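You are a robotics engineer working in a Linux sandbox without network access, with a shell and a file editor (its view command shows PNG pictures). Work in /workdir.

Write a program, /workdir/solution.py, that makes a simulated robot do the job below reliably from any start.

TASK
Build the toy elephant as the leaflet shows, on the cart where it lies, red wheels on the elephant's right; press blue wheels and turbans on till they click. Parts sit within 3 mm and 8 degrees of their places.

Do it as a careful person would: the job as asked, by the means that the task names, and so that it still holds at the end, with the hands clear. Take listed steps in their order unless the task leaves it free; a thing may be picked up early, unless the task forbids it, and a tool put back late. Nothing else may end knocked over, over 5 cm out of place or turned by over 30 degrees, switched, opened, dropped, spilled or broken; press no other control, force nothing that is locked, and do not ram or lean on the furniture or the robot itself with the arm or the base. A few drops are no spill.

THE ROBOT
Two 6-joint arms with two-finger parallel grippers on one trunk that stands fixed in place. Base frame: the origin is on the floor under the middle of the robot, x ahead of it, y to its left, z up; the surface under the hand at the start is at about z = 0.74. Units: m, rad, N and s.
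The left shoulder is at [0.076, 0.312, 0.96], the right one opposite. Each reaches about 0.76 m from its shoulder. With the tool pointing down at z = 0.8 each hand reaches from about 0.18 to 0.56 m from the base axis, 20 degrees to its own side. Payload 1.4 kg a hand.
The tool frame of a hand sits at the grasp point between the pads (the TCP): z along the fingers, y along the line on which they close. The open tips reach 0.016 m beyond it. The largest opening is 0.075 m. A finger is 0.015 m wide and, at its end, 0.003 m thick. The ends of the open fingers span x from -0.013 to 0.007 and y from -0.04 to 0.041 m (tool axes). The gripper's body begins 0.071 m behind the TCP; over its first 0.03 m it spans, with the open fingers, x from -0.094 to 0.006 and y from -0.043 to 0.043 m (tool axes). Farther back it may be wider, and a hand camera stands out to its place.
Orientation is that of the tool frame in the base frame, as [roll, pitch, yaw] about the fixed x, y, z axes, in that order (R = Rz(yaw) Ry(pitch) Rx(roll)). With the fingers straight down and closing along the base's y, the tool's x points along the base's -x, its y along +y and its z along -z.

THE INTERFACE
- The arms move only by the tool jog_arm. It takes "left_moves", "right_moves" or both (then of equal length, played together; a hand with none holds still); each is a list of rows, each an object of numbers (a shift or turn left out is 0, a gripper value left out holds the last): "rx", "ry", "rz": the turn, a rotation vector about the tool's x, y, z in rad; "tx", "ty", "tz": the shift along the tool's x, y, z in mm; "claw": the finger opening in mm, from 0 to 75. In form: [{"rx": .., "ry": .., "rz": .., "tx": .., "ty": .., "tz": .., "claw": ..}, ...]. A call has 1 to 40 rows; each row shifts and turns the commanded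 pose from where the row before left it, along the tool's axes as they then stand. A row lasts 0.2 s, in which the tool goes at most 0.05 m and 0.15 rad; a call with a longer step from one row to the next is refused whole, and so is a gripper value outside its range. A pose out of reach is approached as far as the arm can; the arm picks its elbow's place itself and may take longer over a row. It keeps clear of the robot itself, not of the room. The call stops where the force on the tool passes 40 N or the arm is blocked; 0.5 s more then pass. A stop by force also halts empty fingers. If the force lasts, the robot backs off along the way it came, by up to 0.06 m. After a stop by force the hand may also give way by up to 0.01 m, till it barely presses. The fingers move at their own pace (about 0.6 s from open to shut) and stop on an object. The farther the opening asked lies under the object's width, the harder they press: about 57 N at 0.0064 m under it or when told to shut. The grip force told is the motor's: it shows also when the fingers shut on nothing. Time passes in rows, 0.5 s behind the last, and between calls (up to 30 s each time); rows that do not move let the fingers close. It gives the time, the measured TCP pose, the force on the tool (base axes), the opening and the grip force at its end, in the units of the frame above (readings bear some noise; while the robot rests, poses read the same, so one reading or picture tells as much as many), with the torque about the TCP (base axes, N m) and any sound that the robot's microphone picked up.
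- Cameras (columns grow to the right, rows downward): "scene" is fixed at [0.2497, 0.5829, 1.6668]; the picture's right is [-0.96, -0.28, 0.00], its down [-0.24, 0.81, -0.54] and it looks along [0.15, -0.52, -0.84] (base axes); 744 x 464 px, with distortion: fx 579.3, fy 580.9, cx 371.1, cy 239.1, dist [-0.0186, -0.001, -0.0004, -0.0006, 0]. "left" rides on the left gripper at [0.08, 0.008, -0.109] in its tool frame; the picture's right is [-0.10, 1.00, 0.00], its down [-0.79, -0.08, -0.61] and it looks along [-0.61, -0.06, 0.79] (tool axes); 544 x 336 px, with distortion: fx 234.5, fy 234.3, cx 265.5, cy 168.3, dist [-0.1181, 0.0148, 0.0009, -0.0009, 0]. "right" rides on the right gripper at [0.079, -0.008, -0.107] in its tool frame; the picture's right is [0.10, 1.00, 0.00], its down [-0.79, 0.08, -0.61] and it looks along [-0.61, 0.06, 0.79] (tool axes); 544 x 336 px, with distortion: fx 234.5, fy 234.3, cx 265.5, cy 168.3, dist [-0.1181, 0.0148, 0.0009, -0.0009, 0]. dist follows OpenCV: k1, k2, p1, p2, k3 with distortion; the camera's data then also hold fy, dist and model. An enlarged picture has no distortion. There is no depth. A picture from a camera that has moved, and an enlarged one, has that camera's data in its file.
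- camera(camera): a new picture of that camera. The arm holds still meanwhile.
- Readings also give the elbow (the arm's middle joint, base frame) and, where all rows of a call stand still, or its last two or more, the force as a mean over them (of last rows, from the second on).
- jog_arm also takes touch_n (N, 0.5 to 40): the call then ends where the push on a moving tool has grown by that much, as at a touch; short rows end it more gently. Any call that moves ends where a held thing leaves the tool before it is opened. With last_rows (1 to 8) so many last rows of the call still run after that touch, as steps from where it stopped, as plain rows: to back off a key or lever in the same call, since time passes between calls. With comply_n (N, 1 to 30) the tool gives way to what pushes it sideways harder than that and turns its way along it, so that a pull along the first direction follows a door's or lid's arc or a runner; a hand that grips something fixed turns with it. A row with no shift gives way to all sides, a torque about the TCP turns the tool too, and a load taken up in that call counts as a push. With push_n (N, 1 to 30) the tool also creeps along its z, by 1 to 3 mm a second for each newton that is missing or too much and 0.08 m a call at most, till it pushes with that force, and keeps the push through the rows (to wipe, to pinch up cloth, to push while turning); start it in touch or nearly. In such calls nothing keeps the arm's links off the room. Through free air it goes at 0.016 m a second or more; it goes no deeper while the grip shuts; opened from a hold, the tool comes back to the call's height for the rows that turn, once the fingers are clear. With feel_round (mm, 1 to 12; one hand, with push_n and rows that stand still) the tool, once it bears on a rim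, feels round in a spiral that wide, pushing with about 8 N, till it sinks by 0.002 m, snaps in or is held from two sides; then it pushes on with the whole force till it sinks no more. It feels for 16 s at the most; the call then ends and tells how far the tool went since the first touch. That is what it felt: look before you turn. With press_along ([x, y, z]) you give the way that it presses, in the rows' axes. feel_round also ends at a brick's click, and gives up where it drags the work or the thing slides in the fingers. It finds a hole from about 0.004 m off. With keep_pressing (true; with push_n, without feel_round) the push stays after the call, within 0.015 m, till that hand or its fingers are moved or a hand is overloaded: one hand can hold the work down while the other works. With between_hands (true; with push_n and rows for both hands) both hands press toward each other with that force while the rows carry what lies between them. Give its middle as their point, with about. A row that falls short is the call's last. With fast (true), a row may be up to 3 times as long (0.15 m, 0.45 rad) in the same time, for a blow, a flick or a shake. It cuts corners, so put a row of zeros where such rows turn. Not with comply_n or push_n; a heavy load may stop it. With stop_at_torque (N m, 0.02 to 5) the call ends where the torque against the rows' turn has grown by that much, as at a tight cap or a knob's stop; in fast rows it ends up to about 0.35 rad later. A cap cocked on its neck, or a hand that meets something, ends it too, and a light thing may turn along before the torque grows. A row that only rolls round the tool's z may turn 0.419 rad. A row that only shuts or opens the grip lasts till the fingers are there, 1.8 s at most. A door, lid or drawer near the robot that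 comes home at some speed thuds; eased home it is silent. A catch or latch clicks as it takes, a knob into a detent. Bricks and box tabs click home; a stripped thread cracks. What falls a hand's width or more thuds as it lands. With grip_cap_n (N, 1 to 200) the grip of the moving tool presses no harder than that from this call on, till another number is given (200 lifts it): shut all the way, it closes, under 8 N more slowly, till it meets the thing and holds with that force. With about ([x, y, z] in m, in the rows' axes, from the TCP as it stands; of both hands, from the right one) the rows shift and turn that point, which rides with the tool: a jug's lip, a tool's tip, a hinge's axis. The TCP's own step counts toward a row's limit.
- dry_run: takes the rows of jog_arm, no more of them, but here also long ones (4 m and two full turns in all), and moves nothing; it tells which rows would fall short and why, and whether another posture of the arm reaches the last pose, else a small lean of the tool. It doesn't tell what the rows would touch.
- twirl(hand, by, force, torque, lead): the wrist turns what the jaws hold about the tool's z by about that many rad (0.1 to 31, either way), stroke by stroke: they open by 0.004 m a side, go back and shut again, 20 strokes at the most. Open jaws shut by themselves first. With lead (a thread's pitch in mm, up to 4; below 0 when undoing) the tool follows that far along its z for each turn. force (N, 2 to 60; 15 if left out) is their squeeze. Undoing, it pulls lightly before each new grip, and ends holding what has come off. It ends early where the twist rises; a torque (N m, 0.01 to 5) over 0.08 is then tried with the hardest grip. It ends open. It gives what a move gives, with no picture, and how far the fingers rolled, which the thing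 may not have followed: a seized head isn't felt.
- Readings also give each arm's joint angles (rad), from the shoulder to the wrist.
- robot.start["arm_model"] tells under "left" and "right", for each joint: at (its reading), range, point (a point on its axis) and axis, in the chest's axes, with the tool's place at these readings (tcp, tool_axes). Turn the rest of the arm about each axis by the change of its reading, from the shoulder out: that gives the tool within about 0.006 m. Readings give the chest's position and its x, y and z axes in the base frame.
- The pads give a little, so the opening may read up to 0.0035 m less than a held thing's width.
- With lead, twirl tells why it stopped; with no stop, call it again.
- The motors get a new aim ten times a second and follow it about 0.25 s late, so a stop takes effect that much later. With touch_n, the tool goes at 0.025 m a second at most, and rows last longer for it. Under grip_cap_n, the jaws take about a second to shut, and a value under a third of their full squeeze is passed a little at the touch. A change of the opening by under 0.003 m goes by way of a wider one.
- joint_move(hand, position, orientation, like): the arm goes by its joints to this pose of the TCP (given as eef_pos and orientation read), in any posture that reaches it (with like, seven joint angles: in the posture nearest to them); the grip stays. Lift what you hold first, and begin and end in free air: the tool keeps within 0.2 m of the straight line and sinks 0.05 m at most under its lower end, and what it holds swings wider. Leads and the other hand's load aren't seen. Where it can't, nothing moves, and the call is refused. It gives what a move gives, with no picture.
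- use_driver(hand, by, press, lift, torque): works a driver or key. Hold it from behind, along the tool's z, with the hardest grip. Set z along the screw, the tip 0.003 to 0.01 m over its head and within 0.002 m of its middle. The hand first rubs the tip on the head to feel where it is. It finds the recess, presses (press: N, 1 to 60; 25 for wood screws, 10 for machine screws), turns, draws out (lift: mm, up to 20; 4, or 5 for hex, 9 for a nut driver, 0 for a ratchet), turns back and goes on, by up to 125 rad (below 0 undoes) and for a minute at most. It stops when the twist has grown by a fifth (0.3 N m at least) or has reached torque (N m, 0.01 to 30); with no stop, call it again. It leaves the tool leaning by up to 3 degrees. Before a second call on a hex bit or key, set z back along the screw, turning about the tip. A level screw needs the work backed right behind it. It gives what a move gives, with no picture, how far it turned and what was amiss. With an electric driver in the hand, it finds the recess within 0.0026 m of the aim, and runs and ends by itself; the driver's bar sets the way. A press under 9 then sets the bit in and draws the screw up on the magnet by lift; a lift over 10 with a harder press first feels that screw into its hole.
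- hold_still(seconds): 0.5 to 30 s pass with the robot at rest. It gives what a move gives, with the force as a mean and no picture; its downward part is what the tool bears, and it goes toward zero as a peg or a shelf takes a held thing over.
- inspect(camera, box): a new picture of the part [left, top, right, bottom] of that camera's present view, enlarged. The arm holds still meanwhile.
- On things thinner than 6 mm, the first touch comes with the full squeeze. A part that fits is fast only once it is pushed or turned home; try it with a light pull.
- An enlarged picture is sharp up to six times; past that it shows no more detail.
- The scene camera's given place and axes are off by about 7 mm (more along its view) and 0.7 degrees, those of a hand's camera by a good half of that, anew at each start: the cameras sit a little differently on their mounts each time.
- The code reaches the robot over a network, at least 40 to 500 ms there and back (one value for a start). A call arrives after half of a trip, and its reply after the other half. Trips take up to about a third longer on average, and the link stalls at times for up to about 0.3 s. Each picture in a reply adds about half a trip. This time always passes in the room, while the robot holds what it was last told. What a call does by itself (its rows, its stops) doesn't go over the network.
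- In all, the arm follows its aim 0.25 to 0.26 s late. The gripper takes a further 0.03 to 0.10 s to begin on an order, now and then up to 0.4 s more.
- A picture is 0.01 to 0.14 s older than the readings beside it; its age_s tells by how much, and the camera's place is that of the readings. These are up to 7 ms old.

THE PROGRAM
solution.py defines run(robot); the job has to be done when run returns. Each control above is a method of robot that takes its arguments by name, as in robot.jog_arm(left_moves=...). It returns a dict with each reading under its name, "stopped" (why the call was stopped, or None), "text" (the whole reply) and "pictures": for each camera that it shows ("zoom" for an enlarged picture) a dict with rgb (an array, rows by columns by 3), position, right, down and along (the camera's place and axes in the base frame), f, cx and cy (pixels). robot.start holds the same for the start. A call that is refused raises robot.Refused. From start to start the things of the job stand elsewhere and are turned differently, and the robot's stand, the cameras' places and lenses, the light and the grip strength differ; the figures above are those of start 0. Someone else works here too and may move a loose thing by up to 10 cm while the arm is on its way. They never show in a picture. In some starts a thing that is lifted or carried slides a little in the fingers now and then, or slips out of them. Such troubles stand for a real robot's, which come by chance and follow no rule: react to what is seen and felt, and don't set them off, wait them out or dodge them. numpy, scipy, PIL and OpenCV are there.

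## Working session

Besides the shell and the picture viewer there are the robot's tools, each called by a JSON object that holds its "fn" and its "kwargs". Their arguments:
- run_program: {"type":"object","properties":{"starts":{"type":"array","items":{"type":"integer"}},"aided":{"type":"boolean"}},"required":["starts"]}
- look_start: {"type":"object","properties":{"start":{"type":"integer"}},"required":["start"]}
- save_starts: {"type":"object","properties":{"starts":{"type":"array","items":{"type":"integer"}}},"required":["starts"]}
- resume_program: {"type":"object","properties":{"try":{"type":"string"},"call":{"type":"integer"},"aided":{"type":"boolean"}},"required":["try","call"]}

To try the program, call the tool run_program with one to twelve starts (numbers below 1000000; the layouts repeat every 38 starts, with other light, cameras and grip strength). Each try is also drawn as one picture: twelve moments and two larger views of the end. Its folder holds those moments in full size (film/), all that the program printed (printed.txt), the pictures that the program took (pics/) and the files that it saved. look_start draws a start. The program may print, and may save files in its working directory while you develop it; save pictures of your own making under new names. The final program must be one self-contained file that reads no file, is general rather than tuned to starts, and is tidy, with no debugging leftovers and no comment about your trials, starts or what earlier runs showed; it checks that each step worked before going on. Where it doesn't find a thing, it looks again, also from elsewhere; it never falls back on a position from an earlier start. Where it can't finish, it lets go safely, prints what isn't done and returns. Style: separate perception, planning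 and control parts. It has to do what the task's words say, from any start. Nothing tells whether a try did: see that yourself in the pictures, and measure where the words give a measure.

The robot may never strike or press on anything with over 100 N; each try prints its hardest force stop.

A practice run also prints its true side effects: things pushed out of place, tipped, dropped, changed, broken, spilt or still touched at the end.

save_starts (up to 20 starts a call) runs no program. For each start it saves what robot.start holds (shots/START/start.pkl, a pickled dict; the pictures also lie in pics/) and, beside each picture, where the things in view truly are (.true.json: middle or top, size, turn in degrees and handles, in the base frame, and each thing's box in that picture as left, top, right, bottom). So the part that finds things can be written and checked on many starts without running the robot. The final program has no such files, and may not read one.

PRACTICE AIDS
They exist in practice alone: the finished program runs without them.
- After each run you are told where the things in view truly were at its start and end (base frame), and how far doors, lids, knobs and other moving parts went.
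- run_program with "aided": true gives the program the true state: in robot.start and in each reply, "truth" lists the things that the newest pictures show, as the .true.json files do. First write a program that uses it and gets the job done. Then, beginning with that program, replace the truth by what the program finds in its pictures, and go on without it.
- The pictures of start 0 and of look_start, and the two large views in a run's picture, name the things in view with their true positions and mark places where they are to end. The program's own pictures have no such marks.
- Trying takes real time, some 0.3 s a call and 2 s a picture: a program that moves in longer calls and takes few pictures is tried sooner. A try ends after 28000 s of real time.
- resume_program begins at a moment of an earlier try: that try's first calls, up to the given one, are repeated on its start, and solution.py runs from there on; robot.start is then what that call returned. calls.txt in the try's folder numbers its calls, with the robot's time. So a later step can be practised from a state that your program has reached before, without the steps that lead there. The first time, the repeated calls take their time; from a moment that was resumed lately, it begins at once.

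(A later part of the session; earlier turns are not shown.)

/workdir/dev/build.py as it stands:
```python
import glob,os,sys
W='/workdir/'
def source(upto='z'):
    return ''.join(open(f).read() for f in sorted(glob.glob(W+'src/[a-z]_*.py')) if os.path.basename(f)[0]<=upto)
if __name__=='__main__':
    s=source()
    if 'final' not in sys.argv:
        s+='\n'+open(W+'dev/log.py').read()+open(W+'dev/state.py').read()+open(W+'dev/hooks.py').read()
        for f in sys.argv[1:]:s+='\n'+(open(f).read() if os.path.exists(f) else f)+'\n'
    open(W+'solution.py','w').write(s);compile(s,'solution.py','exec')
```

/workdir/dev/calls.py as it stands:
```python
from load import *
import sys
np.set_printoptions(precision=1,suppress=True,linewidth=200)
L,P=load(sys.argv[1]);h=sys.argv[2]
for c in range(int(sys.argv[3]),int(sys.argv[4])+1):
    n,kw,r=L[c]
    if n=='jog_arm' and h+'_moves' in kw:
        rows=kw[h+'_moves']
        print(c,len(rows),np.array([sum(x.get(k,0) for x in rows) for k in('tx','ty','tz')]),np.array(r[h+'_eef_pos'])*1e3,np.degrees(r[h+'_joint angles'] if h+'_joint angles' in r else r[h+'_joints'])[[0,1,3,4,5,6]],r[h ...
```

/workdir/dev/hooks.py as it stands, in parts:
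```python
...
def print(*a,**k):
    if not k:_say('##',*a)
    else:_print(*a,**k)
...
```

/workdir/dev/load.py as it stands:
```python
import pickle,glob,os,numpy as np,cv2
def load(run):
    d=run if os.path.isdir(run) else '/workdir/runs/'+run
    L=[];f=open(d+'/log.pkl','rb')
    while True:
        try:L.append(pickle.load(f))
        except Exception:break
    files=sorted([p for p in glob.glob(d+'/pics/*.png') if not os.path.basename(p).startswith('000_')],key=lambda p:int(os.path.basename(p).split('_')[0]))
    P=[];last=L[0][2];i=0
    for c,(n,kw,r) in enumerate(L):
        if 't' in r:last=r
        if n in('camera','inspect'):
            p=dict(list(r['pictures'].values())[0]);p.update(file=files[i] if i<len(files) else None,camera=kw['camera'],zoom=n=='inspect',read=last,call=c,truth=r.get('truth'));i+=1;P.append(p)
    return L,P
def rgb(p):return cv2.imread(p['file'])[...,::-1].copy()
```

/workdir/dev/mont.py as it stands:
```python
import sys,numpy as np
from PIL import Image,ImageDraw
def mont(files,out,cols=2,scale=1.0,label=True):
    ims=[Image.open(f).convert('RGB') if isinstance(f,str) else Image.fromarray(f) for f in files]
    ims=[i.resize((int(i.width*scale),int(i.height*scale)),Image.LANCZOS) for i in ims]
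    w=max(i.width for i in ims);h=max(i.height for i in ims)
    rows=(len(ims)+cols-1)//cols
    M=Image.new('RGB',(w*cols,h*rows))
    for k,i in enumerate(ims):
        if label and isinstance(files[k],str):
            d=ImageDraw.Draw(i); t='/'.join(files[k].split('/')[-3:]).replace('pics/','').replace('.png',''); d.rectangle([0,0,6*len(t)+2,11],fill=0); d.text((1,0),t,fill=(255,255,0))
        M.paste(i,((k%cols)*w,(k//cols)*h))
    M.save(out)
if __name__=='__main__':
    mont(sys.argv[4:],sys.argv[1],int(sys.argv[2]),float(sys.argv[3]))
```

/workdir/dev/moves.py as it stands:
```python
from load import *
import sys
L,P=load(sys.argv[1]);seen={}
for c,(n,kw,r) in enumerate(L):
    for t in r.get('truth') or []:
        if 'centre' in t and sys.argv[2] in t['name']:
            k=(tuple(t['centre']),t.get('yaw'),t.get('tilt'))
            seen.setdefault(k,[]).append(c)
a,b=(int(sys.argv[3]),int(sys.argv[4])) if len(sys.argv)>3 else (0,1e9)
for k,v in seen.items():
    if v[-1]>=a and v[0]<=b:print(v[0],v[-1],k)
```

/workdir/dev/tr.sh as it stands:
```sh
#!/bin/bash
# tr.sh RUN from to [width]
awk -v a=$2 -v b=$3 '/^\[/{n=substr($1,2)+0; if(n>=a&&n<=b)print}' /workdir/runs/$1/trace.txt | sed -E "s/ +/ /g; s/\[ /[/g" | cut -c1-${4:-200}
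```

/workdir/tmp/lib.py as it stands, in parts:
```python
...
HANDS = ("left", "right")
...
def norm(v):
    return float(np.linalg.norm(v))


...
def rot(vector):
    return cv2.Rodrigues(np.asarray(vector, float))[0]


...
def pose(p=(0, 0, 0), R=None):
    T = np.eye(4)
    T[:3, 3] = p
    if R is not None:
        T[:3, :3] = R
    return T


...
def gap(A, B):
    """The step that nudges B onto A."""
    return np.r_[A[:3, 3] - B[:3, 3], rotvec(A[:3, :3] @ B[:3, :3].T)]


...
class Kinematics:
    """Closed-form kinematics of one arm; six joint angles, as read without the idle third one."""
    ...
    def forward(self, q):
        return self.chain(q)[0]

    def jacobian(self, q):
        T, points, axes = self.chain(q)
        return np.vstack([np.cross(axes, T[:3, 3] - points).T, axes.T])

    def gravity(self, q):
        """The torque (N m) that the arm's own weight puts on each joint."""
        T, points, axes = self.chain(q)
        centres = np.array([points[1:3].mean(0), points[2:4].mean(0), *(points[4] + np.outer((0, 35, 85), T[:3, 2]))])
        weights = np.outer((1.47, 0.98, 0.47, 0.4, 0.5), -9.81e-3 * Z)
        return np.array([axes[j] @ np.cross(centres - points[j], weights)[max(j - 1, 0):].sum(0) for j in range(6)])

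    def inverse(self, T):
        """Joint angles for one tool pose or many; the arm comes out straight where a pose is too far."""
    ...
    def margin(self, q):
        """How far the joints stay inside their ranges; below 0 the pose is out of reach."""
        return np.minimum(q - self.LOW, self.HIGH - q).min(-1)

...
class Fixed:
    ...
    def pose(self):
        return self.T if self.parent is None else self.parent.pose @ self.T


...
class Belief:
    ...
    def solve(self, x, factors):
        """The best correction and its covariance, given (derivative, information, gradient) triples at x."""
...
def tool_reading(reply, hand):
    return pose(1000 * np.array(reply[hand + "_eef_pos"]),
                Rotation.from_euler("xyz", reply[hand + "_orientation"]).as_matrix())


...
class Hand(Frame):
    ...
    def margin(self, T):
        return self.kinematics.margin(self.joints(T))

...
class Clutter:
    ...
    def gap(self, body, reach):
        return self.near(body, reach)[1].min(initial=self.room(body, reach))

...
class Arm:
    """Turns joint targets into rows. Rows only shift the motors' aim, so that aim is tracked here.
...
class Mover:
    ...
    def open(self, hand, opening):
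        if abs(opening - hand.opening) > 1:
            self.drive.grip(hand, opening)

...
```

```bash
cd /workdir/dev && cat > t37.py <<'E'
from off import *
import sys,os
np.set_printoptions(precision=2,suppress=True,linewidth=200)
def r2(s):return np.radians(np.degrees(s).round(2))
def eul(seq):return lambda s:Rotation.from_euler(seq,r2(Rotation.from_rotvec(s).as_euler(seq))).as_rotvec()
def job(a):
    run,name,hn=a;f={'vec':r2,'xyz':eul('xyz'),'XYZ':eul('XYZ')}[hn]
    L,P=load(run);K=Kinematics(name)
    T=tool_reading(L[0][2],name);ql=K.inverse(T);urge=np.zeros(6);out=[]
    for c,(n,kw,rep) in enumerate(L):
        if name+'_moves' not in kw:continue
        if rep['stopped'] or 'out of reach' in rep['text']:break
        T0=T
        for row in kw[name+'_moves']:
            T=T@pose([row.get(k,0) for k in('tx','ty','tz')],rot(f(np.array([row.get(k,0) for k in('rx','ry','rz')],float))))
            q=K.inverse(T);urge=np.clip(urge+(q-ql)/Arm.REVERSAL,-1,1);ql=q
        if norm(gap(T,T0)[:3])>22:
            R=tool_reading(rep,name);g=K.gravity(q)
            out.append((K.inverse(R),q-(Arm.FRICTION+Arm.LOAD_FRICTION*np.abs(g))*urge,g,urge,c))
    return a,out
from multiprocessing import Pool
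runs=[r for r in sorted(os.listdir('/workdir/runs')) if r[:3] in('022','023')]
with Pool(8) as p:D=dict(p.map(job,list(product(runs,HANDS,('vec','xyz','XYZ')))))
pickle.dump(D,open('/workdir/tmp/sag.pkl','wb'))
E
nproc; time python t37.py; cat > t38.py <<'E'
from off import *
np.set_printoptions(precision=2,suppress=True,linewidth=200)
D=pickle.load(open('/workdir/tmp/sag.pkl','rb'))
for hn in('vec','xyz','XYZ'):
  for gj,gc in((0,0),(.3,0),(.6,0),(0,.1),(0,.2),(0,.3),(0,.6),(.1,.1)):
    E=[]
    for (run,name,h),out in D.items():
        if h!=hn:continue
        K=Kinematics(name);sj=np.zeros(6);sc=np.zeros(6)
        for q,qa,g,u,c in out:
            e=gap(K.forward(q),K.forward(qa+sj))-sc;E.append(e)
            sj=sj+gj*np.linalg.solve(K.jacobian(q),e);sc=sc+gc*e
    E=np.array(E);n=np.linalg.norm(E[:,:3],axis=1);print(hn,gj,gc,len(E),E[:,:3].mean(0),E[:,:3].std(0),np.degrees(E[:,3:]).std(0),np.percentile(n,(50,90,99,100)))
E
python t38.py
```

```text
2
vec 0 0 3519 [-0.17 -0.06 -0.58] [1.3  2.28 2.18] [0.46 0.36 0.27] [ 1.33  3.08 18.8  37.79]
vec 0.3 0 3519 [ 0.04 -0.   -0.05] [1.35 2.29 2.16] [0.46 0.38 0.28] [ 1.42  3.59 18.36 37.6 ]
vec 0.6 0 3519 [ 0.02  0.01 -0.03] [1.47 2.45 2.31] [0.49 0.4  0.3 ] [ 1.54  3.85 18.18 37.54]
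vec 0 0.1 3519 [-0.    0.02 -0.02] [1.28 2.26 2.14] [0.45 0.35 0.27] [ 1.37  3.3  18.48 37.9 ]
vec 0 0.2 3519 [ 0.    0.01 -0.  ] [1.3  2.29 2.16] [0.45 0.36 0.28] [ 1.41  3.58 18.43 37.89]
vec 0 0.3 3519 [ 0.    0.01 -0.  ] [1.33 2.32 2.2 ] [0.46 0.37 0.28] [ 1.43  3.67 18.45 37.87]
vec 0 0.6 3519 [-0.    0.01  0.  ] [1.45 2.46 2.34] [0.49 0.39 0.3 ] [ 1.54  3.96 18.27 38.02]
vec 0.1 0.1 3519 [ 0.01  0.01 -0.03] [1.3  2.26 2.14] [0.45 0.36 0.28] [ 1.38  3.49 18.45 37.8 ]
xyz 0 0 3519 [-0.14 -0.05 -0.58] [1.42 2.31 2.31] [0.48 0.37 0.3 ] [ 1.58  3.53 18.87 37.54]
xyz 0.3 0 3519 [ 0.04 -0.03 -0.02] [1.42 2.32 2.27] [0.47 0.39 0.29] [ 1.6   3.89 18.32 37.89]
xyz 0.6 0 3519 [ 0.03 -0.01  0.01] [1.55 2.49 2.44] [0.5  0.42 0.31] [ 1.74  4.42 18.17 38.4 ]
xyz 0 0.1 3519 [ 0.    0.02 -0.02] [1.37 2.28 2.23] [0.45 0.36 0.28] [ 1.54  3.55 18.53 37.42]
xyz 0 0.2 3519 [ 0.    0.01 -0.  ] [1.39 2.3  2.26] [0.45 0.36 0.28] [ 1.56  3.84 18.43 37.53]
xyz 0 0.3 3519 [ 0.    0.01 -0.  ] [1.43 2.34 2.29] [0.46 0.37 0.28] [ 1.58  4.05 18.46 37.61]
xyz 0 0.6 3519 [ 0.    0.01 -0.  ] [1.55 2.48 2.45] [0.49 0.39 0.3 ] [ 1.69  4.35 18.36 37.93]
xyz 0.1 0.1 3519 [ 0.01  0.   -0.02] [1.34 2.27 2.23] [0.45 0.37 0.28] [ 1.53  3.68 18.35 37.43]
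XYZ 0 0 3519 [-0.2  -0.03 -0.62] [1.4  2.3  2.27] [0.46 0.37 0.3 ] [ 1.51  3.5  18.85 38.53]
XYZ 0.3 0 3519 [ 0.01 -0.01 -0.04] [1.42 2.31 2.2 ] [0.46 0.39 0.28] [ 1.54  3.76 18.26 37.86]
XYZ 0.6 0 3519 [-0.   -0.   -0.01] [1.55 2.48 2.36] [0.5  0.42 0.31] [ 1.69  4.13 18.15 37.78]
XYZ 0 0.1 3519 [-0.    0.02 -0.02] [1.37 2.27 2.19] [0.45 0.36 0.27] [ 1.51  3.51 18.5  38.08]
XYZ 0 0.2 3519 [-0.    0.01 -0.  ] [1.39 2.3  2.21] [0.45 0.36 0.28] [ 1.54  3.73 18.38 38.01]
XYZ 0 0.3 3519 [-0.    0.01 -0.  ] [1.43 2.34 2.25] [0.46 0.37 0.28] [ 1.56  3.82 18.27 37.97]
XYZ 0 0.6 3519 [0.   0.01 0.  ] [1.55 2.48 2.4 ] [0.49 0.4  0.3 ] [ 1.67  4.14 18.22 38.11]
XYZ 0.1 0.1 3519 [ 0.    0.01 -0.03] [1.34 2.27 2.19] [0.45 0.37 0.28] [ 1.49  3.56 18.39 37.97]
real	0m20.178s
user	0m38.370s
sys	0m0.517s
```

```bash
cd /workdir/dev && cat > t38.py <<'E'
from off import *
np.set_printoptions(precision=2,suppress=True,linewidth=200)
D=pickle.load(open('/workdir/tmp/sag.pkl','rb'))
N={}
for run in {k[0] for k in D}:
    L,P=load(run)
    for name in HANDS:N[run,name]={c:len(kw.get(name+'_moves',())) for c,(n,kw,r) in enumerate(L)}
for hn in('vec',):
  for gj,gc in((0,0),(.3,0),(.6,0),(0,.05),(0,.1),(0,.2),(0,.3),(0,.6),(.1,.1)):
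    E=[];W=[]
    for (run,name,h),out in D.items():
        if h!=hn:continue
        K=Kinematics(name);sj=np.zeros(6);sc=np.zeros(6)
        for q,qa,g,u,c in out:
            if N[run,name][c]<7 or N[run,name][c]==40:continue
            e=gap(K.forward(q),K.forward(qa+sj))-sc;E.append(e);W.append((run,name,c))
            sj=sj+gj*np.linalg.solve(K.jacobian(q),e);sc=sc+gc*e
        if (gj,gc)==(0,.1):print(run,name,sc[:3],np.degrees(sc[3:]))
    E=np.array(E);n=np.linalg.norm(E[:,:3],axis=1);print(hn,gj,gc,len(E),E[:,:3].mean(0),E[:,:3].std(0),np.degrees(E[:,3:]).std(0),np.percentile(n,(50,90,99,100)))
    if (gj,gc)==(0,.1):
        for i in np.argsort(-n)[:12]:print('  ',W[i],E[i,:3])
E
python t38.py
```

```text
vec 0 0 2822 [-0.19  0.1  -0.54] [1.1  1.06 1.75] [0.23 0.28 0.19] [ 1.31  2.68  8.4  37.79]
vec 0.3 0 2822 [-0.02  0.03 -0.06] [1.1  1.1  1.75] [0.24 0.3  0.19] [ 1.33  2.76  7.24 37.44]
vec 0.6 0 2822 [-0.01  0.03 -0.04] [1.22 1.21 1.88] [0.27 0.33 0.21] [ 1.48  3.13  8.26 37.47]
vec 0 0.05 2822 [-0.02  0.03 -0.1 ] [1.04 1.04 1.72] [0.22 0.28 0.18] [ 1.22  2.55  7.76 37.89]
022_start0 left [0.03 2.99 2.25] [0.34 0.18 0.44]
022_start0 right [ 0.37 -1.54  0.44] [ 0.1  -0.38  0.18]
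022_start10 left [-0.09 -0.17  0.11] [-0.02  0.01 -0.07]
022_start10 right [ 0.05  0.24 -0.25] [ 0.05 -0.02  0.03]
022_start17 left [-0.3  -0.09 -0.04] [-0.07  0.15  0.05]
022_start17 right [ 0.41  0.39 -0.28] [ 0.02 -0.1   0.01]
022_start2 left [ 0.6  -0.03  0.41] [-0.2  -0.15  0.  ]
022_start2 right [-0.21 -0.04 -0.53] [-0.04  0.09 -0.02]
022_start4 left [-0.16  0.28 -0.54] [ 0.04  0.11 -0.09]
022_start4 right [ 0.18  0.04 -0.09] [ 0.08 -0.09 -0.06]
022_start5 left [-0.64  0.49 -0.61] [ 0.09  0.03 -0.01]
022_start5 right [-0.06  0.31 -0.24] [0.12 0.06 0.04]
022_start8 left [-0.55  0.3  -0.94] [0.06 0.15 0.01]
022_start8 right [-0.83 -0.68 -0.17] [-0.27  0.06 -0.12]
022_start9 left [ 0.03 -0.13 -0.5 ] [-0.04 -0.06  0.03]
022_start9 right [-0.03  0.35 -0.66] [-0.05 -0.01  0.11]
023_start1 left [-0.14 -0.09 -0.6 ] [-0.03  0.11  0.08]
023_start1 right [-0.1  -0.07 -0.85] [-0.03  0.07  0.04]
023_start11 left [-0.08  0.39 -0.14] [0.08 0.08 0.08]
023_start11 right [ 0.12  0.01 -1.04] [-0.02  0.15  0.02]
023_start12 left [-0.26 -0.03 -0.63] [-0.07  0.1  -0.04]
023_start12 right [-0.86 -0.42 -0.76] [ 0.01  0.16 -0.02]
023_start13 left [-0.6   0.45 -0.63] [0.04 0.08 0.03]
023_start13 right [-0.01 -0.2  -0.4 ] [-0.    0.05 -0.03]
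023_start14 left [-0.02  0.52 -0.07] [-0.    0.04  0.09]
023_start14 right [-0.17  0.19 -0.71] [0.04 0.11 0.05]
023_start15 left [-0.66  0.17 -0.26] [-0.04  0.08  0.  ]
023_start15 right [-0.05 -0.07 -0.29] [-0.02  0.02  0.02]
023_start16 left [ 0.26  0.43 -0.43] [0.11 0.05 0.08]
023_start16 right [2.8  0.76 3.17] [ 0.56 -0.09 -0.18]
023_start18 left [-0.1   0.51 -0.7 ] [0.13 0.   0.04]
023_start18 right [-0.16 -0.2  -0.14] [-0.02  0.08 -0.04]
023_start3 left [ 0.02  0.17 -0.28] [ 0.08  0.12 -0.06]
023_start3 right [-0.5   0.53 -0.44] [0.02 0.17 0.11]
023_start6 left [-0.1  -0.32 -1.  ] [-0.04  0.07 -0.06]
023_start6 right [ 0.31  0.12 -0.25] [ 0.09  0.06 -0.07]
023_start7 left [-0.04  0.05 -0.57] [-0.01 -0.    0.03]
023_start7 right [ 0.12  0.18 -0.25] [-0.01  0.08  0.04]
023_start8 left [ 0.07  0.18 -0.45] [0.03 0.04 0.06]
023_start8 right [-0.47 -0.36 -0.92] [-0.09  0.13 -0.01]
vec 0 0.1 2822 [-0.01  0.02 -0.04] [1.04 1.05 1.72] [0.22 0.28 0.18] [ 1.26  2.6   7.34 37.88]
   ('022_start0', 'left', 1225) [ 6.62 28.33 24.27]
   ('022_start0', 'left', 830) [ 6.7  -4.37 21.3 ]
   ('023_start14', 'right', 457) [ -2.31  -1.12 -21.61]
   ('022_start4', 'right', 348) [ -1.09   0.02 -20.93]
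   ('022_start17', 'right', 354) [  0.63   0.09 -19.84]
   ('022_start2', 'left', 975) [15.13 -5.57  7.33]
   ('023_start7', 'left', 255) [ -2.27   6.01 -15.87]
   ('023_start7', 'left', 251) [ -8.19   1.66 -14.6 ]
   ('022_start4', 'left', 667) [ 5.43 -0.44 12.9 ]
   ('023_start7', 'left', 261) [ -1.26   4.6  -10.34]
   ('023_start14', 'left', 330) [-5.28 -0.66 -9.92]
   ('023_start18', 'left', 315) [-5.69  0.49 -9.65]
vec 0 0.2 2822 [-0.    0.02 -0.01] [1.06 1.06 1.74] [0.23 0.29 0.19] [ 1.28  2.69  7.2  37.83]
vec 0 0.3 2822 [-0.    0.01 -0.01] [1.09 1.08 1.77] [0.23 0.29 0.19] [ 1.32  2.78  7.29 37.78]
vec 0 0.6 2822 [-0.    0.01 -0.  ] [1.19 1.16 1.89] [0.25 0.32 0.21] [ 1.47  3.12  8.18 37.9 ]
vec 0.1 0.1 2822 [-0.    0.02 -0.04] [1.05 1.05 1.72] [0.22 0.29 0.19] [ 1.27  2.71  7.02 37.7 ]
```

```bash
cd /workdir && dev/tr.sh 023_start14 452 459 170; echo; dev/tr.sh 023_start7 245 263 170; echo; dev/tr.sh 023_start18 312 317 170; echo; dev/tr.sh 022_start4 345 349 170; cd dev; python - <<'E'
from off import *
np.set_printoptions(precision=1,suppress=True,linewidth=200)
L,P=load('023_start16');name='right';K=Kinematics(name)
T=tool_reading(L[0][2],name)
for c,(n,kw,rep) in enumerate(L[:760]):
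    if name+'_moves' not in kw:continue
    m=[];
    for row in kw[name+'_moves']:
        T=T@pose([row.get(k,0) for k in('tx','ty','tz')],rot(np.radians(np.degrees([row.get(k,0) for k in('rx','ry','rz')]).round(2))))
        m.append(K.inverse(T))
    m=np.array(m)
    if c>440:print(c,len(m),gap(tool_reading(rep,name),T)[:3],round(K.margin(m).min(),3),np.degrees(m[-1]),[l for l in rep['text'].split('\n') if not l.startswith(('left','right','t:','chest','truth'))])
E
```

```text
[453] follow -> ears True r0.83x37 l0.84x81 / r0.82x39 l0.80x80 err[5.6 1. 1.3] sd[0.19, 0.27, 0.06]

[248] follow -> elephant True l0.80x52 s0.78x160 / l0.80x58 s0.75x160 err[-0.7 0.6 0. ] sd[0.18, 0.16, 0.09]
[253] follow -> elephant True l0.74x57 s0.78x160 / l0.73x57 s0.78x160 err[-1.2 0.4 0. ] sd[0.24, 0.2, 0.33] inhand[50.1 0.1 57.3][-0.872, -0.002, -0.489] w27.6
[253] bring <elephant 5.8 to [438.3 -286.8 740.5]>
[257] follow -> elephant True l0.67x54 r0.80x92 / l0.66x53 r0.81x92 err[-0.5 1.1 0.1] sd[0.19, 0.22, 0.19] inhand[49.9 0.1 57.2][-0.872, -0.003, -0.49] w27.6
[257] set_down <left c0.9 z[-0.0, -0.87, -0.49] x[-0. 0.5 -0.9] at[438.4 -261.3 812.2] o46> .

[313] follow -> elephant True l0.83x96 s0.74x160 / l0.84x96 s0.74x160 err[5.3 -8.7 -0.1] sd[0.16, 0.17, 0.09]
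[317] follow -> elephant True l0.81x89 s0.74x160 / l0.82x87 s0.67x160 err[4.6 -8.5 0.7] sd[0.19, 0.2, 0.29] inhand[48.7 -0.1 57.8][-0.503, 0.004, -0.864] w27.5
[317] bring <elephant 3.5 to [519.8 195.6 740.1]>

[346] follow -> ears True r0.66x34 l0.87x83 / r0.65x33 l0.87x80 err[3.5 -2.6 0.8] sd[0.19, 0.24, 0.08]
442 31 [ 1.1  0.6 -2.4] 0.34 [-56.5  -5.5  99.6  68.4  88.6   2.1] []
458 28 [ 0.3 -1.5  2.2] 0.052 [ 14.   39.7  98.7  26.3  14.7 115. ] []
477 28 [ 2.3  0.2 -1. ] 0.073 [-56.4  -5.3  99.9  68.9  88.9   1.6] []
497 29 [-0.2 -1.9  1.9] 0.096 [22.3 68.  53.3 82.5 15.6 75. ] []
516 29 [2.1 0.3 0.5] 0.105 [-56.5  -5.2  99.7  68.2  88.8   1.7] []
530 2 [ 0.9  0.3 -0.1] 0.339 [-56.3  -4.8  99.1  68.5  88.4   2. ] []
591 27 [ 3.3 -1.1  5. ] 0.343 [ 69.7   9.1  94.4  32.9 127.8  43.8] []
613 27 [ 1.7 -1.   1.4] 0.345 [-56.3  -5.2 100.9  67.9  88.6   1.8] []
628 29 [ 4.  -1.8  6.7] 0.291 [22.9 53.9 63.3 60.4 18.7 62.3] []
650 2 [ 4.1 -1.5  7.7] 0.291 [22.9 53.9 63.3 60.4 18.7 62.3] []
651 17 [2.2 2.2 5.8] 0.029 [18.1 57.9 75.1 86.3 79.3 14.7] []
656 2 [2.6 0.5 4.5] 0.026 [17.8 58.4 73.9 86.5 79.1 15.2] []
657 6 [4.2 0.8 6.5] 0.043 [18.1 61.4 74.8 82.4 79.2 15.3] []
658 7 [4.5 2.3 5. ] 0.106 [18.1 65.6 74.  78.7 79.2 15.4] []
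659 1 [2.  2.3 1.4] 0.164 [17.9 64.7 74.8 78.5 79.1 15. ] []
660 1 [2.1 1.8 1.3] 0.155 [17.8 64.9 74.4 79.1 79.3 15.3] []
664 2 [3.1 2.6 2. ] 0.155 [17.8 64.9 74.4 79.1 79.3 15.3] []
665 9 [2.5 2.2 0.3] 0.098 [17.9 61.4 74.9 82.3 79.1 15.1] []
671 32 [ 2.4 -1.   5.3] 0.124 [ 37.3  28.6 114.3 -53.1  34.9   3.4] []
674 2 [ 4.4 -0.3 10.1] 0.569 [ 37.6  29.1 114.9 -53.4  34.6   2.3] []
675 2 [ 3.7 -0.2  9.4] 0.569 [ 37.4  29.9 115.4 -54.6  34.6   2.2] []
679 1 [ 2.2 -0.2  7.8] 0.564 [ 37.3  30.2 114.8 -54.3  34.3   2.3] []
680 1 [ 2.9 -0.3  6.6] 0.562 [ 37.3  30.2 114.8 -54.2  34.2   2.2] []
681 3 [4.2 0.7 9.1] 0.56 [ 37.3  31.  115.4 -55.7  34.1   2.2] []
682 3 [3.7 0.6 9.4] 0.547 [ 37.3  31.8 115.9 -56.6  34.5   2.2] []
683 3 [4.9 0.  9.2] 0.529 [ 37.3  32.4 116.2 -57.7  34.5   2.6] []
684 1 [3.7 1.2 7.8] 0.53 [ 37.4  32.2 116.1 -57.6  34.7   2.7] []
685 1 [4.  0.7 3.9] 0.541 [ 37.3  31.6 116.  -57.   34.6   2.1] []
686 1 [3.8 0.9 8. ] 0.53 [ 37.3  32.1 116.  -57.6  34.5   2.7] []
687 1 [3.3 1.5 7.2] 0.54 [ 37.3  32.1 116.  -57.   34.4   2.5] []
688 2 [4.2 0.  5.7] 0.53 [ 37.3  32.1 115.9 -57.6  34.4   2.6] []
689 2 [4.1 0.1 5.6] 0.53 [ 37.3  32.1 115.9 -57.6  34.4   2.6] []
690 12 [ 2.9 -0.1  1.6] 0.548 [ 37.1  25.4 112.8 -48.1  34.2   2.6] []
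696 36 [1.2 0.6 0.9] 0.23 [-56.6  -5.  100.8  68.   88.5   1.2] []
715 28 [2.9 0.2 7.4] 0.36 [ 54.1   2.5 148.3 -29.8 107.1  70.1] []
732 2 [ 2.9 -0.1  7.1] 0.466 [ 54.1   2.5 148.3 -29.8 107.1  70.1] []
733 28 [4.  1.9 4.3] 0.49 [ 24.4   8.1 139.   33.1  87.4 -73.5] []
736 5 [4.4 2.7 3.8] 0.602 [ 24.9  12.2 140.5  27.8  88.5 -72.5] []
737 6 [4.1 2.7 4.5] 0.573 [ 24.8  17.4 142.2  21.   88.4 -72.7] []
739 1 [1.1 1.  2.8] 0.584 [ 25.1  17.7 141.5  21.3  89.2 -72.5] []
740 1 [2.  1.4 3. ] 0.581 [ 25.1  17.5 141.7  21.   88.9 -72.4] []
741 2 [2.  1.5 3. ] 0.581 [ 25.1  17.5 141.7  21.   88.9 -72.4] []
742 9 [1.7 1.4 0.5] 0.587 [ 25.2  12.  139.8  28.4  89.  -72.4] []
745 27 [4.2 2.9 8. ] 0.298 [ 68.9  54.4  59.8  65.8  88.  -77.8] []
746 2 [4.3 2.9 6.9] 0.379 [ 68.9  54.4  59.4  66.2  88.2 -77.8] []
747 1 [3.1 2.7 6.7] 0.368 [ 68.7  54.8  58.5  66.9  88.2 -78. ] []
748 23 [3.5 2.3 2.8] 0.383 [ 24.2  11.  141.6  27.5  87.6 -72.9] ['heard: thud, thud']
749 4 [2.5 2.2 3.7] 0.583 [ 24.1  12.6 141.3  26.   88.1 -72.9] []
750 3 [4.6 2.4 4.5] 0.576 [ 24.2  13.7 142.   24.6  87.8 -73.1] []
751 3 [4.8 2.9 4.9] 0.572 [ 24.2  14.7 142.2  23.2  87.8 -73.1] []
752 4 [5.4 2.5 4.7] 0.565 [ 24.1  15.8 142.6  21.9  87.7 -73.2] []
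753 3 [3.9 2.2 4. ] 0.562 [ 24.3  16.9 142.8  20.5  87.9 -73.2] []
754 2 [4.9 2.4 2.4] 0.559 [ 24.4  16.4 143.   20.9  88.  -72.9] []
755 2 [4.9 2.4 2.5] 0.559 [ 24.4  16.4 143.   20.9  88.  -72.9] []
756 12 [0.9 1.  0.7] 0.563 [ 24.3   7.2 139.4  33.4  88.  -73. ] []
757 38 [ 3.7  0.2 -2.6] 0.352 [-56.8  -5.5 100.5  67.8  89.3   2.1] []
```

```bash
cd /workdir && grep -h "!!" runs/023_start16/trace.txt | cut -c1-200 | head -20; grep -h "!!" runs/022_start0/trace.txt | cut -c1-200 | head; cd dev; python calls.py 023_start14 right 448 462; python calls.py 023_start7 left 246 264
```

```text
[171]   !! heard: snap
[228]   !! heard: snap
[529]  !! stopped in row 14 (left hand): the held thing left the tool; the commanded pose is now the measured one
[603]   !! heard: snap
[637]   !! heard: snap
[748]  !! heard: thud, thud
[233]   !! heard: snap
[322]   !! heard: snap
[639]   !! heard: snap
[677]   !! heard: snap
[848]   !! heard: thud, thud, thud
[1228]  !! stops so far: 1, the hardest at 43 N
[1228]  !! stopped in row 11 (left hand): the force on the tool passed its limit at 43 N (the readings are from after the stop); the commanded pose is now the measured one
[1229] !! stops so far: 1, the hardest at 43 N
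[1230] !! stops so far: 1, the hardest at 43 N
[1231] !! stops so far: 1, the hardest at 43 N
448 4 [12.1  0.5 18.9] [ 627.5 -145.8  802.9] [  8.8  63.3  53.8  39.7  53.  -77.4] [-2.0, -0.4, 0.0] 0.0255 []
449 1 [ 2.5  3.  -0.5] [ 625.3 -148.2  799.7] [  8.6  63.3  54.3  39.7  53.1 -77.7] [-9.1, -0.1, 0.4] 0.0255 []
450 1 [-1.6 -0.9  0.8] [ 624.9 -147.1  800. ] [  8.7  63.4  54.   40.1  53.1 -77.6] [-2.5, 0.4, 0.2] 0.0255 []
451 5 [14.5 -3.6 17.2] [ 634.6 -147.1  779.7] [  8.5  68.   49.7  39.5  53.  -77.7] [-6.0, -0.5, 1.2] 0.0255 []
454 1 [-3.1 -0.6 -3.3] [ 634.8 -146.8  779.5] [  8.6  67.9  50.   39.2  53.2 -77.8] [3.8, 0.7, -1.0] 0.0255 []
455 1 [0.7 2.7 1.2] [ 633.6 -146.9  779. ] [  8.6  68.   50.   39.5  53.  -77.7] [0.7, -0.2, 1.2] 0.0255 []
456 2 [0 0 0] [ 629.4 -146.9  777.5] [  8.6  67.9  50.1  40.3  52.9 -77.4] [0.2, 0.2, -0.1] 0.0115 []
457 9 [-18.   -5.8 -21.5] [ 626.9 -147.9  780.3] [  8.6  67.7  49.5  41.6  53.3 -75.5] [2.3, 2.7, -6.1] 0.0073 []
458 2 [0 0 0] [ 626.7 -147.9  780.7] [  8.6  67.7  49.4  41.8  53.3 -75.5] [2.1, 2.4, -4.8] 0.007 []
462 18 [-235.   135.6    0.1] [481.7  36.2 944.6] [ 31.9  48.   48.7  58.8  57.3 -47.9] [-6.2, -2.7, -2.4] 0.0063 []
246 6 [24.8  0.4 13.8] [617.4 215.6 815.5] [ 11.9  43.6 106.  -30.1 103.8   9.9] [1.4, -0.2, 1.9] 0.0458 []
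249 1 [-7.1  0.1 -0.1] [617.9 215.9 816.4] [ 11.9  43.6 106.  -30.2 103.8   9.7] [-2.7, 0.8, 0.7] 0.0458 []
250 2 [0 0 0] [618.8 215.6 817.6] [ 11.9  43.6 106.  -30.6 103.8   9.7] [-1.2, 0.0, 0.4] 0.0276 []
251 9 [-26.7  -2.1 -12.4] [610.8 217.1 828.5] [ 11.9  40.5 105.9 -24.6 103.8   9.8] [-0.3, 1.1, -2.4] 0.0276 []
255 33 [ -41.9 -370.8   89.3] [ 432.2 -261.9  836.9] [ 49.2  70.6  44.8  10.4  53.7 -21.3] [-4.9, 5.2, -2.1] 0.0276 []
258 2 [3.9 0.4 4.9] [ 431.9 -264.9  831.1] [ 49.3  71.7  44.4   9.   53.4 -21.3] [3.8, -4.2, -2.8] 0.0276 []
259 2 [-9.8  2.5 -4.2] [ 433.4 -265.2  833.9] [ 49.2  71.   45.4   8.1  53.5 -21.4] [6.9, -7.6, -2.2] 0.0276 []
260 2 [-5.3  1.  -0.7] [ 434.8 -265.2  838.3] [ 49.1  70.8  45.1   8.2  53.2 -21.3] [-8.4, 7.5, -0.7] 0.0276 []
261 8 [27.5 -2.7 10.7] [ 435.3 -266.5  824.3] [ 49.2  72.3  45.7   5.5  53.3 -21.3] [2.6, -2.4, -0.3] 0.0276 []
262 2 [-7.2  2.4 -2.9] [ 435.4 -266.5  824.6] [ 49.2  72.3  45.6   5.8  53.3 -21.4] [-1.4, 2.5, -1.3] 0.0276 []
263 2 [0 0 0] [ 436.6 -269.   830. ] [ 49.1  72.3  45.    5.3  53.  -21.3] [-2.1, 1.3, -1.4] 0.0456 []
264 12 [-55.3   3.6 -22.7] [ 440.4 -272.1  892.2] [ 49.   67.8  41.2  11.3  52.7 -21.3] [4.0, -4.6, -1.4] 0.0456 []
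```

```bash
cd /workdir && dev/tr.sh 023_start18 655 700 260; dev/tr.sh 023_start14 436 447 200
```

```text
[655] follow -> turban True r0.85x160 l0.80x104 / r0.84x160 l0.80x105 err[2.2 -7.2 1.2] sd[0.14, 0.18, 0.15] inhand[5.3 0.1 18.5][-0.634, -0.002, -0.773] w19.8
[657] settle -> None 8.5 d=9.3 lat[-0.2 0.5 -0. ] F[-2.4 0.6 -1. ]
[659] feed -> True 0.0 d=1.3 lat[-0.3 0.7 -0. ] F[-0.8 0.6 0.8]
[660] !! heard: snap
[660] lean -> None 4.0 d=-1.3 lat[-0.4 -0.8 0. ] F[-4.3 -1.6 1.3]
[665] settle -> None 0.0 d=-0.5 lat[0.4 -0. 0. ] F[0.7 0.2 1.6]
[670] follow -> turban True r0.88x160 l0.87x160 / r0.89x160 l0.84x160 err[2.5 -7.5 0.6] sd[0.18, 0.18, 0.17]
[670] inspect -> front turban 0.10 [0.2 -0. 0.1] [-0.3 0.4 0. ]
[670] ADVANCE parasol t=849 real=1242 cpu=135
[672] follow -> guard True s0.75x91 / s0.78x88 err[-2.8 -8.1 -0.2] sd[0.21, 0.18, 0.33]
[672] next_carry parasol None .
[672] next_carry -> <parasol 6.6 to parasol>
[672] take parasol <left c2.8 z[0.62, -0.07, -0.78] x[0.8 -0.1 0.6] at[311.2 -246.9 801.7] o26>
[678] follow -> parasol True l0.92x100 l0.88x77 / l0.90x100 l0.89x77 err[-0.8 -4.8 0.5] sd[0.2, 0.16, 0.06]
[681] !! left hand out of reach, approached as far as the arm can: row 1 (row 1: the arm would meet the robot's body; short by 0.004 m and 0.0 rad)
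[681] ## Setback at the parasol: the arm fell short
[684] !! left hand out of reach, approached as far as the arm can: row 1 (row 1: the arm would meet the robot's body; short by 0.009 m and 0.017 rad)
[684] ## Setback at the parasol: the arm fell short
[688] follow -> axle True s0.94x42 / s0.94x40 err[2.1 -5.6 1.3] sd[0.19, 0.18, 0.57]
[688] inspect -> front axle 0.12 [-0.2 -0.2 -0.1] [-0.5 0. 0.3]
[688] follow -> axle False / err[2.6 -7.9 0.7] sd[0.6, 1.0, 0.6]
[689] view -> right True [-87.5 -153.3 177.6]
[690] follow -> axle True r0.85x11 / r0.85x12 err[2.3 -8.1 0.9] sd[0.42, 0.34, 0.42]
[690] inspect -> rear axle 0.20 [0.2 -0.6 -0.1] [-0.3 0. -0.3]
[691] follow -> wheel True s0.88x160 / s0.88x160 err[1.5 -5.7 1.4] sd[0.19, 0.19, 0.66]
[691] inspect -> front blue wheel 0.19 [-0.2 0.2 -0.5] [0.4 -0. -0.2]
[693] follow -> wheel True r0.89x160 s0.89x160 / r0.88x160 s0.87x160 err[1.7 -8.1 1.2] sd[0.15, 0.13, 0.28]
[693] inspect -> rear blue wheel 0.07 [0.1 0.2 0. ] [0.2 -0. 0.2]
[694] follow -> elephant True s0.71x148 / s0.70x149 err[3.3 -6.3 0.5] sd[0.21, 0.19, 0.52]
[694] inspect -> elephant 0.11 [-0.1 -0.2 0.3] [-0.1 -0.1 0.1]
[695] follow -> ears True s0.80x122 / s0.78x115 err[2.9 -6.4 2. ] sd[0.23, 0.34, 0.68]
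[695] inspect -> ears 0.17 [0.2 -0.4 0.2] [0.2 -0.6 -0.3]
[697] follow -> saddle True r0.87x85 s0.66x85 / r0.87x86 s0.64x85 err[2.1 -7.3 1. ] sd[0.14, 0.16, 0.2]
[697] inspect -> saddle 0.33 [-0.1 -0.5 0.5] [0.9 0. 0.3]
[699] follow -> seat True r0.70x123 s0.66x142 / r0.71x124 s0.62x141 err[2.8 -7. 0.5] sd[0.09, 0.12, 0.11]
[699] inspect -> seat 0.18 [-0.3 0.4 0.2] [0.1 -0. -0.5]
[440] follow -> parasol True r0.93x128 s0.87x158 / r0.93x128 s0.87x158 err[5.1 1.2 1.2] sd[0.15, 0.14, 0.07]
[440] ADVANCE ears t=641 real=841 cpu=94
[441] next_carry ears None .
[441] next_carry -> <ears 5.7 to ears>
[441] take ears <right c5.1 z[0.24, 0.64, -0.73] x[0.2 -0.8 -0.6] at[639.2 -146.7 783.5] o25 askew>
[446] follow -> ears True r0.76x67 l0.85x92 s0.68x50 r0.81x63 / r0.79x66 l0.85x94 s0.71x49 r0.83x62 err[5.7 1.1 1.3] sd[0.13, 0.17, 0.06]
```

```bash
cd /workdir && grep -n "ADVANCE\|##" runs/023_start1/trace.txt | tail -9 | cut -c1-120; dev/tr.sh 023_start1 725 812 190 | grep -v "follow\|view" | head -60
```

```text
324:[602] ADVANCE parasol t=760 real=1109 cpu=112
336:[644] ADVANCE parasol t=802 real=1158 cpu=117
357:[693] ADVANCE rear guard t=876 real=1260 cpu=134
380:[736] ADVANCE front guard t=980 real=1420 cpu=182
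425:[811] ## Setback at the front guard: the front guard doesn't go home
472:[863] ADVANCE front guard t=1201 real=1775 cpu=231
516:[931] ## Setback at the front guard: the front guard doesn't go home
561:[983] ADVANCE front guard t=1395 real=2083 cpu=275
623:[1062] ## The elephant is built.
[725] settle -> None 14.2 d=14.0 lat[0.3 0.6 -0. ] F[-5.6 2.3 -1.3]
[729] settle -> None 12.7 d=13.4 lat[0.5 0.3 -0. ] F[1. 0.3 0.3]
[731] feed -> True 0.0 d=0.8 lat[0.4 0.2 -0. ] F[2.7 -1.4 1.1]
[731] settle -> None 0.8 d=0.8 lat[0.4 0.2 -0. ] F[2.7 -1.4 1.1]
[736] inspect -> rear guard 0.19 [-0.3 -0.4 -0. ] [-0.1 -0.4 0. ]
[736] ADVANCE front guard t=980 real=1420 cpu=182
[737] next_carry front guard None .
[737] next_carry -> <guard 1.5 to front guard>
[737] take guard <right c0.1 z[0.16, -0.3, -0.94] x[0.5 -0.8 0.3] at[501. -137.7 770.5] o36>
[750] bring <guard 1.5 to front guard>
[753] insert <right c0.6 z[0.31, -0.1, -0.95] x[0.9 -0.3 0.3] at[364.3 133.1 815.4] o36> front guard
[756] settle -> None 19.2 d=20.5 lat[0.9 0. -0. ] F[1. 2. -0.1]
[759] settle -> None 14.2 d=14.1 lat[-0.1 -0.5 0. ] F[0. 1. 0.]
[763] settle -> None 12.7 d=13.3 lat[-0.6 0.2 0. ] F[1.1 1.1 1. ]
[765] stir -> None 0.0 d=10.2 lat[-2.2 1.5 0. ] F[2.7 4.2 2.3]
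[765] feed -> False 0.0 d=10.2 lat[-2.2 1.5 0. ] F[2.7 4.2 2.3]
[766] settle -> None 19.2 d=18.7 lat[-0.5 0.8 -0. ] F[-2.5 -5.7 -0.6]
[768] settle -> None 14.2 d=13.8 lat[-0.9 0.3 0. ] F[0.6 1.1 0.3]
[773] settle -> None 12.7 d=12.9 lat[-0.6 0.1 0. ] F[-0.9 -1.3 0.2]
[775] stir -> None 1.0 d=9.9 lat[-0.2 0.3 -0. ] F[-0.3 -2.1 2.7]
[775] feed -> False 1.0 d=9.9 lat[-0.2 0.3 -0. ] F[-0.3 -2.1 2.7]
[776] settle -> None 19.2 d=21.0 lat[1.1 0.6 -0. ] F[-1.9 -4.8 0. ]
[777] settle -> None 14.2 d=14.2 lat[-0.6 -0.6 0. ] F[-0.1 2.1 -0.8]
[782] settle -> None 12.7 d=12.3 lat[-0.1 -0.3 0. ] F[1. 1.7 0. ]
[784] stir -> None 2.0 d=9.7 lat[-0.6 0.1 0. ] F[0.2 0.9 2.9]
[784] feed -> False 2.0 d=9.7 lat[-0.6 0.1 0. ] F[0.2 0.9 2.9]
[785] settle -> None 19.2 d=19.5 lat[0.1 0. -0. ] F[3. 6.7 -0.6]
[787] settle -> None 14.2 d=13.8 lat[-0.8 0. 0. ] F[1.2 0.7 -0.2]
[792] settle -> None 12.7 d=12.0 lat[-0.7 0.1 0. ] F[2.3 7.5 -0.7]
[794] stir -> None 3.0 d=9.5 lat[0.6 -0.5 -0. ] F[-0.1 -0.1 3.6]
[794] feed -> False 3.0 d=9.5 lat[0.6 -0.5 -0. ] F[-0.1 -0.1 3.6]
[795] settle -> None 19.2 d=17.2 lat[0.2 -0.6 0. ] F[-0.6 -0.4 -0.9]
[796] settle -> None 14.2 d=15.3 lat[0.5 0.2 -0. ] F[1.4 2.1 -0.9]
[804] settle -> None 12.7 d=13.0 lat[0.6 0.1 -0. ] F[0.6 1.9 -0.1]
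[806] stir -> None 4.0 d=8.8 lat[-0.9 -0.6 0. ] F[0.1 2.1 3.5]
[808] stir -> None 4.0 d=9.0 lat[-0.4 -0.7 0. ] F[-0.1 1.1 3.1]
[810] stir -> None 4.0 d=9.2 lat[-1.4 0.5 0. ] F[0.5 4. 3.7]
[810] feed -> False 4.0 d=9.2 lat[-1.4 0.5 0. ] F[0.5 4. 3.7]
[811] ## Setback at the front guard: the front guard doesn't go home
```

```bash
cd /workdir && dev/tr.sh 023_start1 750 795 230 | grep  "follow\|view"; dev/tr.sh 023_start1 863 1062 200 | grep "insert\|feed\|inspect -> front g"; ls runs/023_start1/v07[5-9]*; cat dev/sh.py; cd dev; python moves.py 023_start1 guard 750 800;python moves.py 023_start1 cart 750 800; python moves.py 023_start1 "wooden eleph" 750 800
```

```text
[750] follow -> guard True r0.71x56 / r0.74x56 err[-1.3 -0.6 -1. ] sd[0.36, 0.35, 1.25] inhand[-5.9 0. 30.3][0.328, 0.003, -0.945] w16.5
[753] follow -> guard True r0.47x57 / r0.78x43 err[-3. -0.8 1.4] sd[0.35, 0.31, 1.26] inhand[-8.7 0.6 28.2][0.419, -0.016, -0.908] w16.5
[754] view -> left True [-116.2 203.9 151.7]
[762] follow -> guard True r0.77x40 l0.01x27 s0.89x10 / r0.74x41 l0.00x27 s0.81x11 err[-3.6 -0.4 -0. ] sd[0.22, 0.22, 0.6] inhand[-9. 0.7 28.7][0.42, -0.017, -0.908] w16.5
[771] follow -> guard True r0.74x41 l0.00x27 s0.87x10 / r0.80x45 l0.01x25 s0.79x11 err[-3.5 -0.5 0.6] sd[0.26, 0.23, 0.67] inhand[-9. 0.8 28.4][0.422, -0.017, -0.906] w16.5
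[776] view -> left False [-117. 203.6 150.9]
[780] follow -> guard True r0.73x40 l0.05x29 s0.77x10 / r0.77x43 l0.02x25 s0.79x12 err[-4.3 -0.3 -0.3] sd[0.26, 0.25, 0.65] inhand[-9. 0.9 28.5][0.422, -0.02, -0.907] w16.5
[790] follow -> guard True r0.73x38 l0.02x27 s0.86x11 / r0.75x43 l0.00x25 s0.82x13 err[-3.7 -0.9 -0. ] sd[0.28, 0.24, 0.63] inhand[-9. 1.2 28.5][0.422, -0.029, -0.906] w16.5
[795] view -> left False [-116.9 203.5 150.8]
[881] insert <left c1.4 z[0.11, 0.12, -0.99] x[0.7 0.7 0.2] at[365.6 128.4 812.4] o23> front guard
[893] feed -> False 0.0 d=9.7 lat[0.3 -0.5 0. ] F[-0.6 0.1 0.8]
[903] feed -> False 1.0 d=9.7 lat[-0. 0.1 -0. ] F[-0.8 1.2 1.9]
[913] feed -> False 2.0 d=9.3 lat[-0.9 -0.9 0. ] F[-0.7 -0.1 1.5]
[922] feed -> False 3.0 d=8.9 lat[-0.7 -0.4 0. ] F[-1.9 0.8 3.3]
[930] feed -> False 4.0 d=9.0 lat[-0.5 -0.4 0. ] F[-0.6 -0.4 2.8]
[1000] insert <right c1.3 z[0.64, -0.0, -0.77] x[-0.8 0. -0.6] at[357.2 129.8 811.3] o36> front guard
[1013] feed -> True 0.0 d=0.6 lat[0.6 0.4 -0. ] F[-1.1 -1.3 0.9]
[1023] inspect -> front guard 0.12 [0.2 -0. 0.3] [0.4 -0.1 0. ]
[1062] inspect -> front guard 0.11 [0.2 0.1 -0.1] [0.3 0.1 -0. ]
runs/023_start1/v0750_guard.jpg
runs/023_start1/v0753_guard.jpg
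runs/023_start1/v0762_guard.jpg
runs/023_start1/v0771_guard.jpg
runs/023_start1/v0780_guard.jpg
runs/023_start1/v0790_guard.jpg
runs/023_start1/v0799_guard.jpg
import sys,glob,cv2,numpy as np
run=glob.glob('/workdir/runs/'+sys.argv[1])[0];rows=[];W=1850;tiles=[]
for a in sys.argv[2:]:
    for f in sorted(glob.glob(f'{run}/v{int(a):04d}_*.jpg')):
        im=cv2.imread(f);cv2.putText(im,f.split('/')[-1],(3,14),0,.5,(0,255,255),1);tiles.append(im[:,:W])
row=[]
for t in tiles+[None]:
    if t is None or sum(x.shape[1] for x in row)+t.shape[1]>W:
        r=np.hstack(row);rows.append(r);row=[]
    row.append(t)
w=max(r.shape[1] for r in rows)
cv2.imwrite('/workdir/tmp/v.png',np.vstack([np.pad(r,((0,0),(0,w-r.shape[1]),(0,0))) for r in rows]))
733 1062 ((0.595, 0.128, 0.805), -97.0, 0)
749 750 ((0.505, -0.141, 0.787), -95.0, 0)
751 751 ((0.506, -0.141, 0.787), -95.0, 0)
752 753 ((0.368, 0.135, 0.829), -49.0, 1)
754 754 ((0.368, 0.134, 0.829), -49.0, 1)
755 755 ((0.373, 0.13, 0.824), -49.0, 5)
756 756 ((0.373, 0.131, 0.826), -49.0, 5)
757 757 ((0.373, 0.131, 0.82), -49.0, 5)
758 758 ((0.373, 0.132, 0.82), -49.0, 5)
759 762 ((0.372, 0.131, 0.82), -49.0, 5)
763 763 ((0.371, 0.132, 0.819), -49.0, 5)
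764 774 ((0.371, 0.132, 0.816), -49.0, 5)
765 765 ((0.37, 0.132, 0.816), -49.0, 5)
766 766 ((0.371, 0.132, 0.825), -49.0, 5)
767 767 ((0.371, 0.133, 0.821), -49.0, 5)
768 771 ((0.37, 0.132, 0.819), -49.0, 5)
772 782 ((0.371, 0.132, 0.818), -49.0, 5)
775 783 ((0.371, 0.132, 0.816), -50.0, 5)
776 776 ((0.371, 0.133, 0.827), -49.0, 5)
777 780 ((0.371, 0.131, 0.82), -50.0, 5)
781 781 ((0.371, 0.132, 0.818), -50.0, 5)
784 784 ((0.371, 0.132, 0.816), -50.0, 6)
785 785 ((0.371, 0.132, 0.824), -49.0, 6)
786 786 ((0.37, 0.131, 0.82), -49.0, 5)
787 790 ((0.37, 0.132, 0.819), -50.0, 5)
791 792 ((0.371, 0.131, 0.817), -49.0, 5)
793 794 ((0.372, 0.132, 0.816), -50.0, 6)
795 795 ((0.371, 0.131, 0.822), -50.0, 5)
796 799 ((0.372, 0.132, 0.821), -50.0, 6)
800 800 ((0.371, 0.131, 0.818), -50.0, 6)
16 912 ((0.483, 0.13, 0.776), 180.0, 0)
117 1062 ((0.483, 0.13, 0.776), 179.0, 0)
119 930 ((0.483, 0.13, 0.777), 179.0, 0)
264 1062 ((0.813, 0.185, 0.873), -87.0, 0)
764 902 ((0.483, 0.13, 0.777), 180.0, 0)
276 1062 ((0.461, 0.13, 0.839), 179.0, 0)
```

```bash
cd /workdir && ls runs/023_start1/v08[89]*; python dev/sh.py 023_start1 750 753 762 881 890 889 888; dev/tr.sh 023_start1 876 903 230
```

```text
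runs/023_start1/v0881_guard.jpg
runs/023_start1/v0889_guard.jpg
runs/023_start1/v0898_guard.jpg
[878] follow -> guard True l0.79x71 s0.78x28 / l0.79x74 s0.83x24 err[-2.5 -0.7 -0. ] sd[0.21, 0.2, 0.39] inhand[-2.4 0. 28.9][0.167, -0.006, -0.986] w16.2
[878] bring <guard 1.7 to front guard>
[881] follow -> guard True l0.57x62 s0.57x29 / l0.54x57 s0.79x17 err[-4.6 -2.3 -0.3] sd[0.24, 0.27, 0.42] inhand[-8.8 -0.4 27.8][0.337, 0.007, -0.942] w16.2
[881] insert <left c1.4 z[0.11, 0.12, -0.99] x[0.7 0.7 0.2] at[365.6 128.4 812.4] o23> front guard
[882] view -> right True [43.1 -232.9 149.3]
[884] settle -> None 19.2 d=19.2 lat[0.2 -0.5 0. ] F[0. 2. 0.2]
[886] settle -> None 14.2 d=15.1 lat[-0.2 0.6 -0. ] F[-1.3 3.9 0.6]
[889] follow -> guard True l0.56x54 r0.12x31 s0.46x32 / l0.59x54 r0.10x30 s0.43x35 err[-4.9 -2.6 -0.2] sd[0.21, 0.2, 0.38] inhand[-8.7 -0.6 27.5][0.34, 0.013, -0.94] w16.2
[891] settle -> None 12.7 d=13.7 lat[0.3 -0.1 0. ] F[3.1 -2.4 0.2]
[893] stir -> None 0.0 d=9.7 lat[0.3 -0.5 0. ] F[-0.6 0.1 0.8]
[893] feed -> False 0.0 d=9.7 lat[0.3 -0.5 0. ] F[-0.6 0.1 0.8]
[894] settle -> None 19.2 d=19.1 lat[0.7 -0.1 -0. ] F[0.5 -0.4 -0.7]
[895] settle -> None 14.2 d=14.4 lat[0.3 0. -0. ] F[1. -1.3 1. ]
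[898] follow -> guard True l0.58x52 r0.12x30 s0.45x33 / l0.63x52 r0.12x29 s0.42x35 err[-4.6 -2.2 0. ] sd[0.2, 0.2, 0.35] inhand[-8.6 -0.6 27.5][0.341, 0.013, -0.94] w16.2
[901] settle -> None 12.7 d=12.4 lat[0.1 -0.5 0. ] F[0.9 -0.7 -1.1]
[903] stir -> None 1.0 d=9.7 lat[-0. 0.1 -0. ] F[-0.8 1.2 1.9]
[903] feed -> False 1.0 d=9.7 lat[-0. 0.1 -0. ] F[-0.8 1.2 1.9]
```

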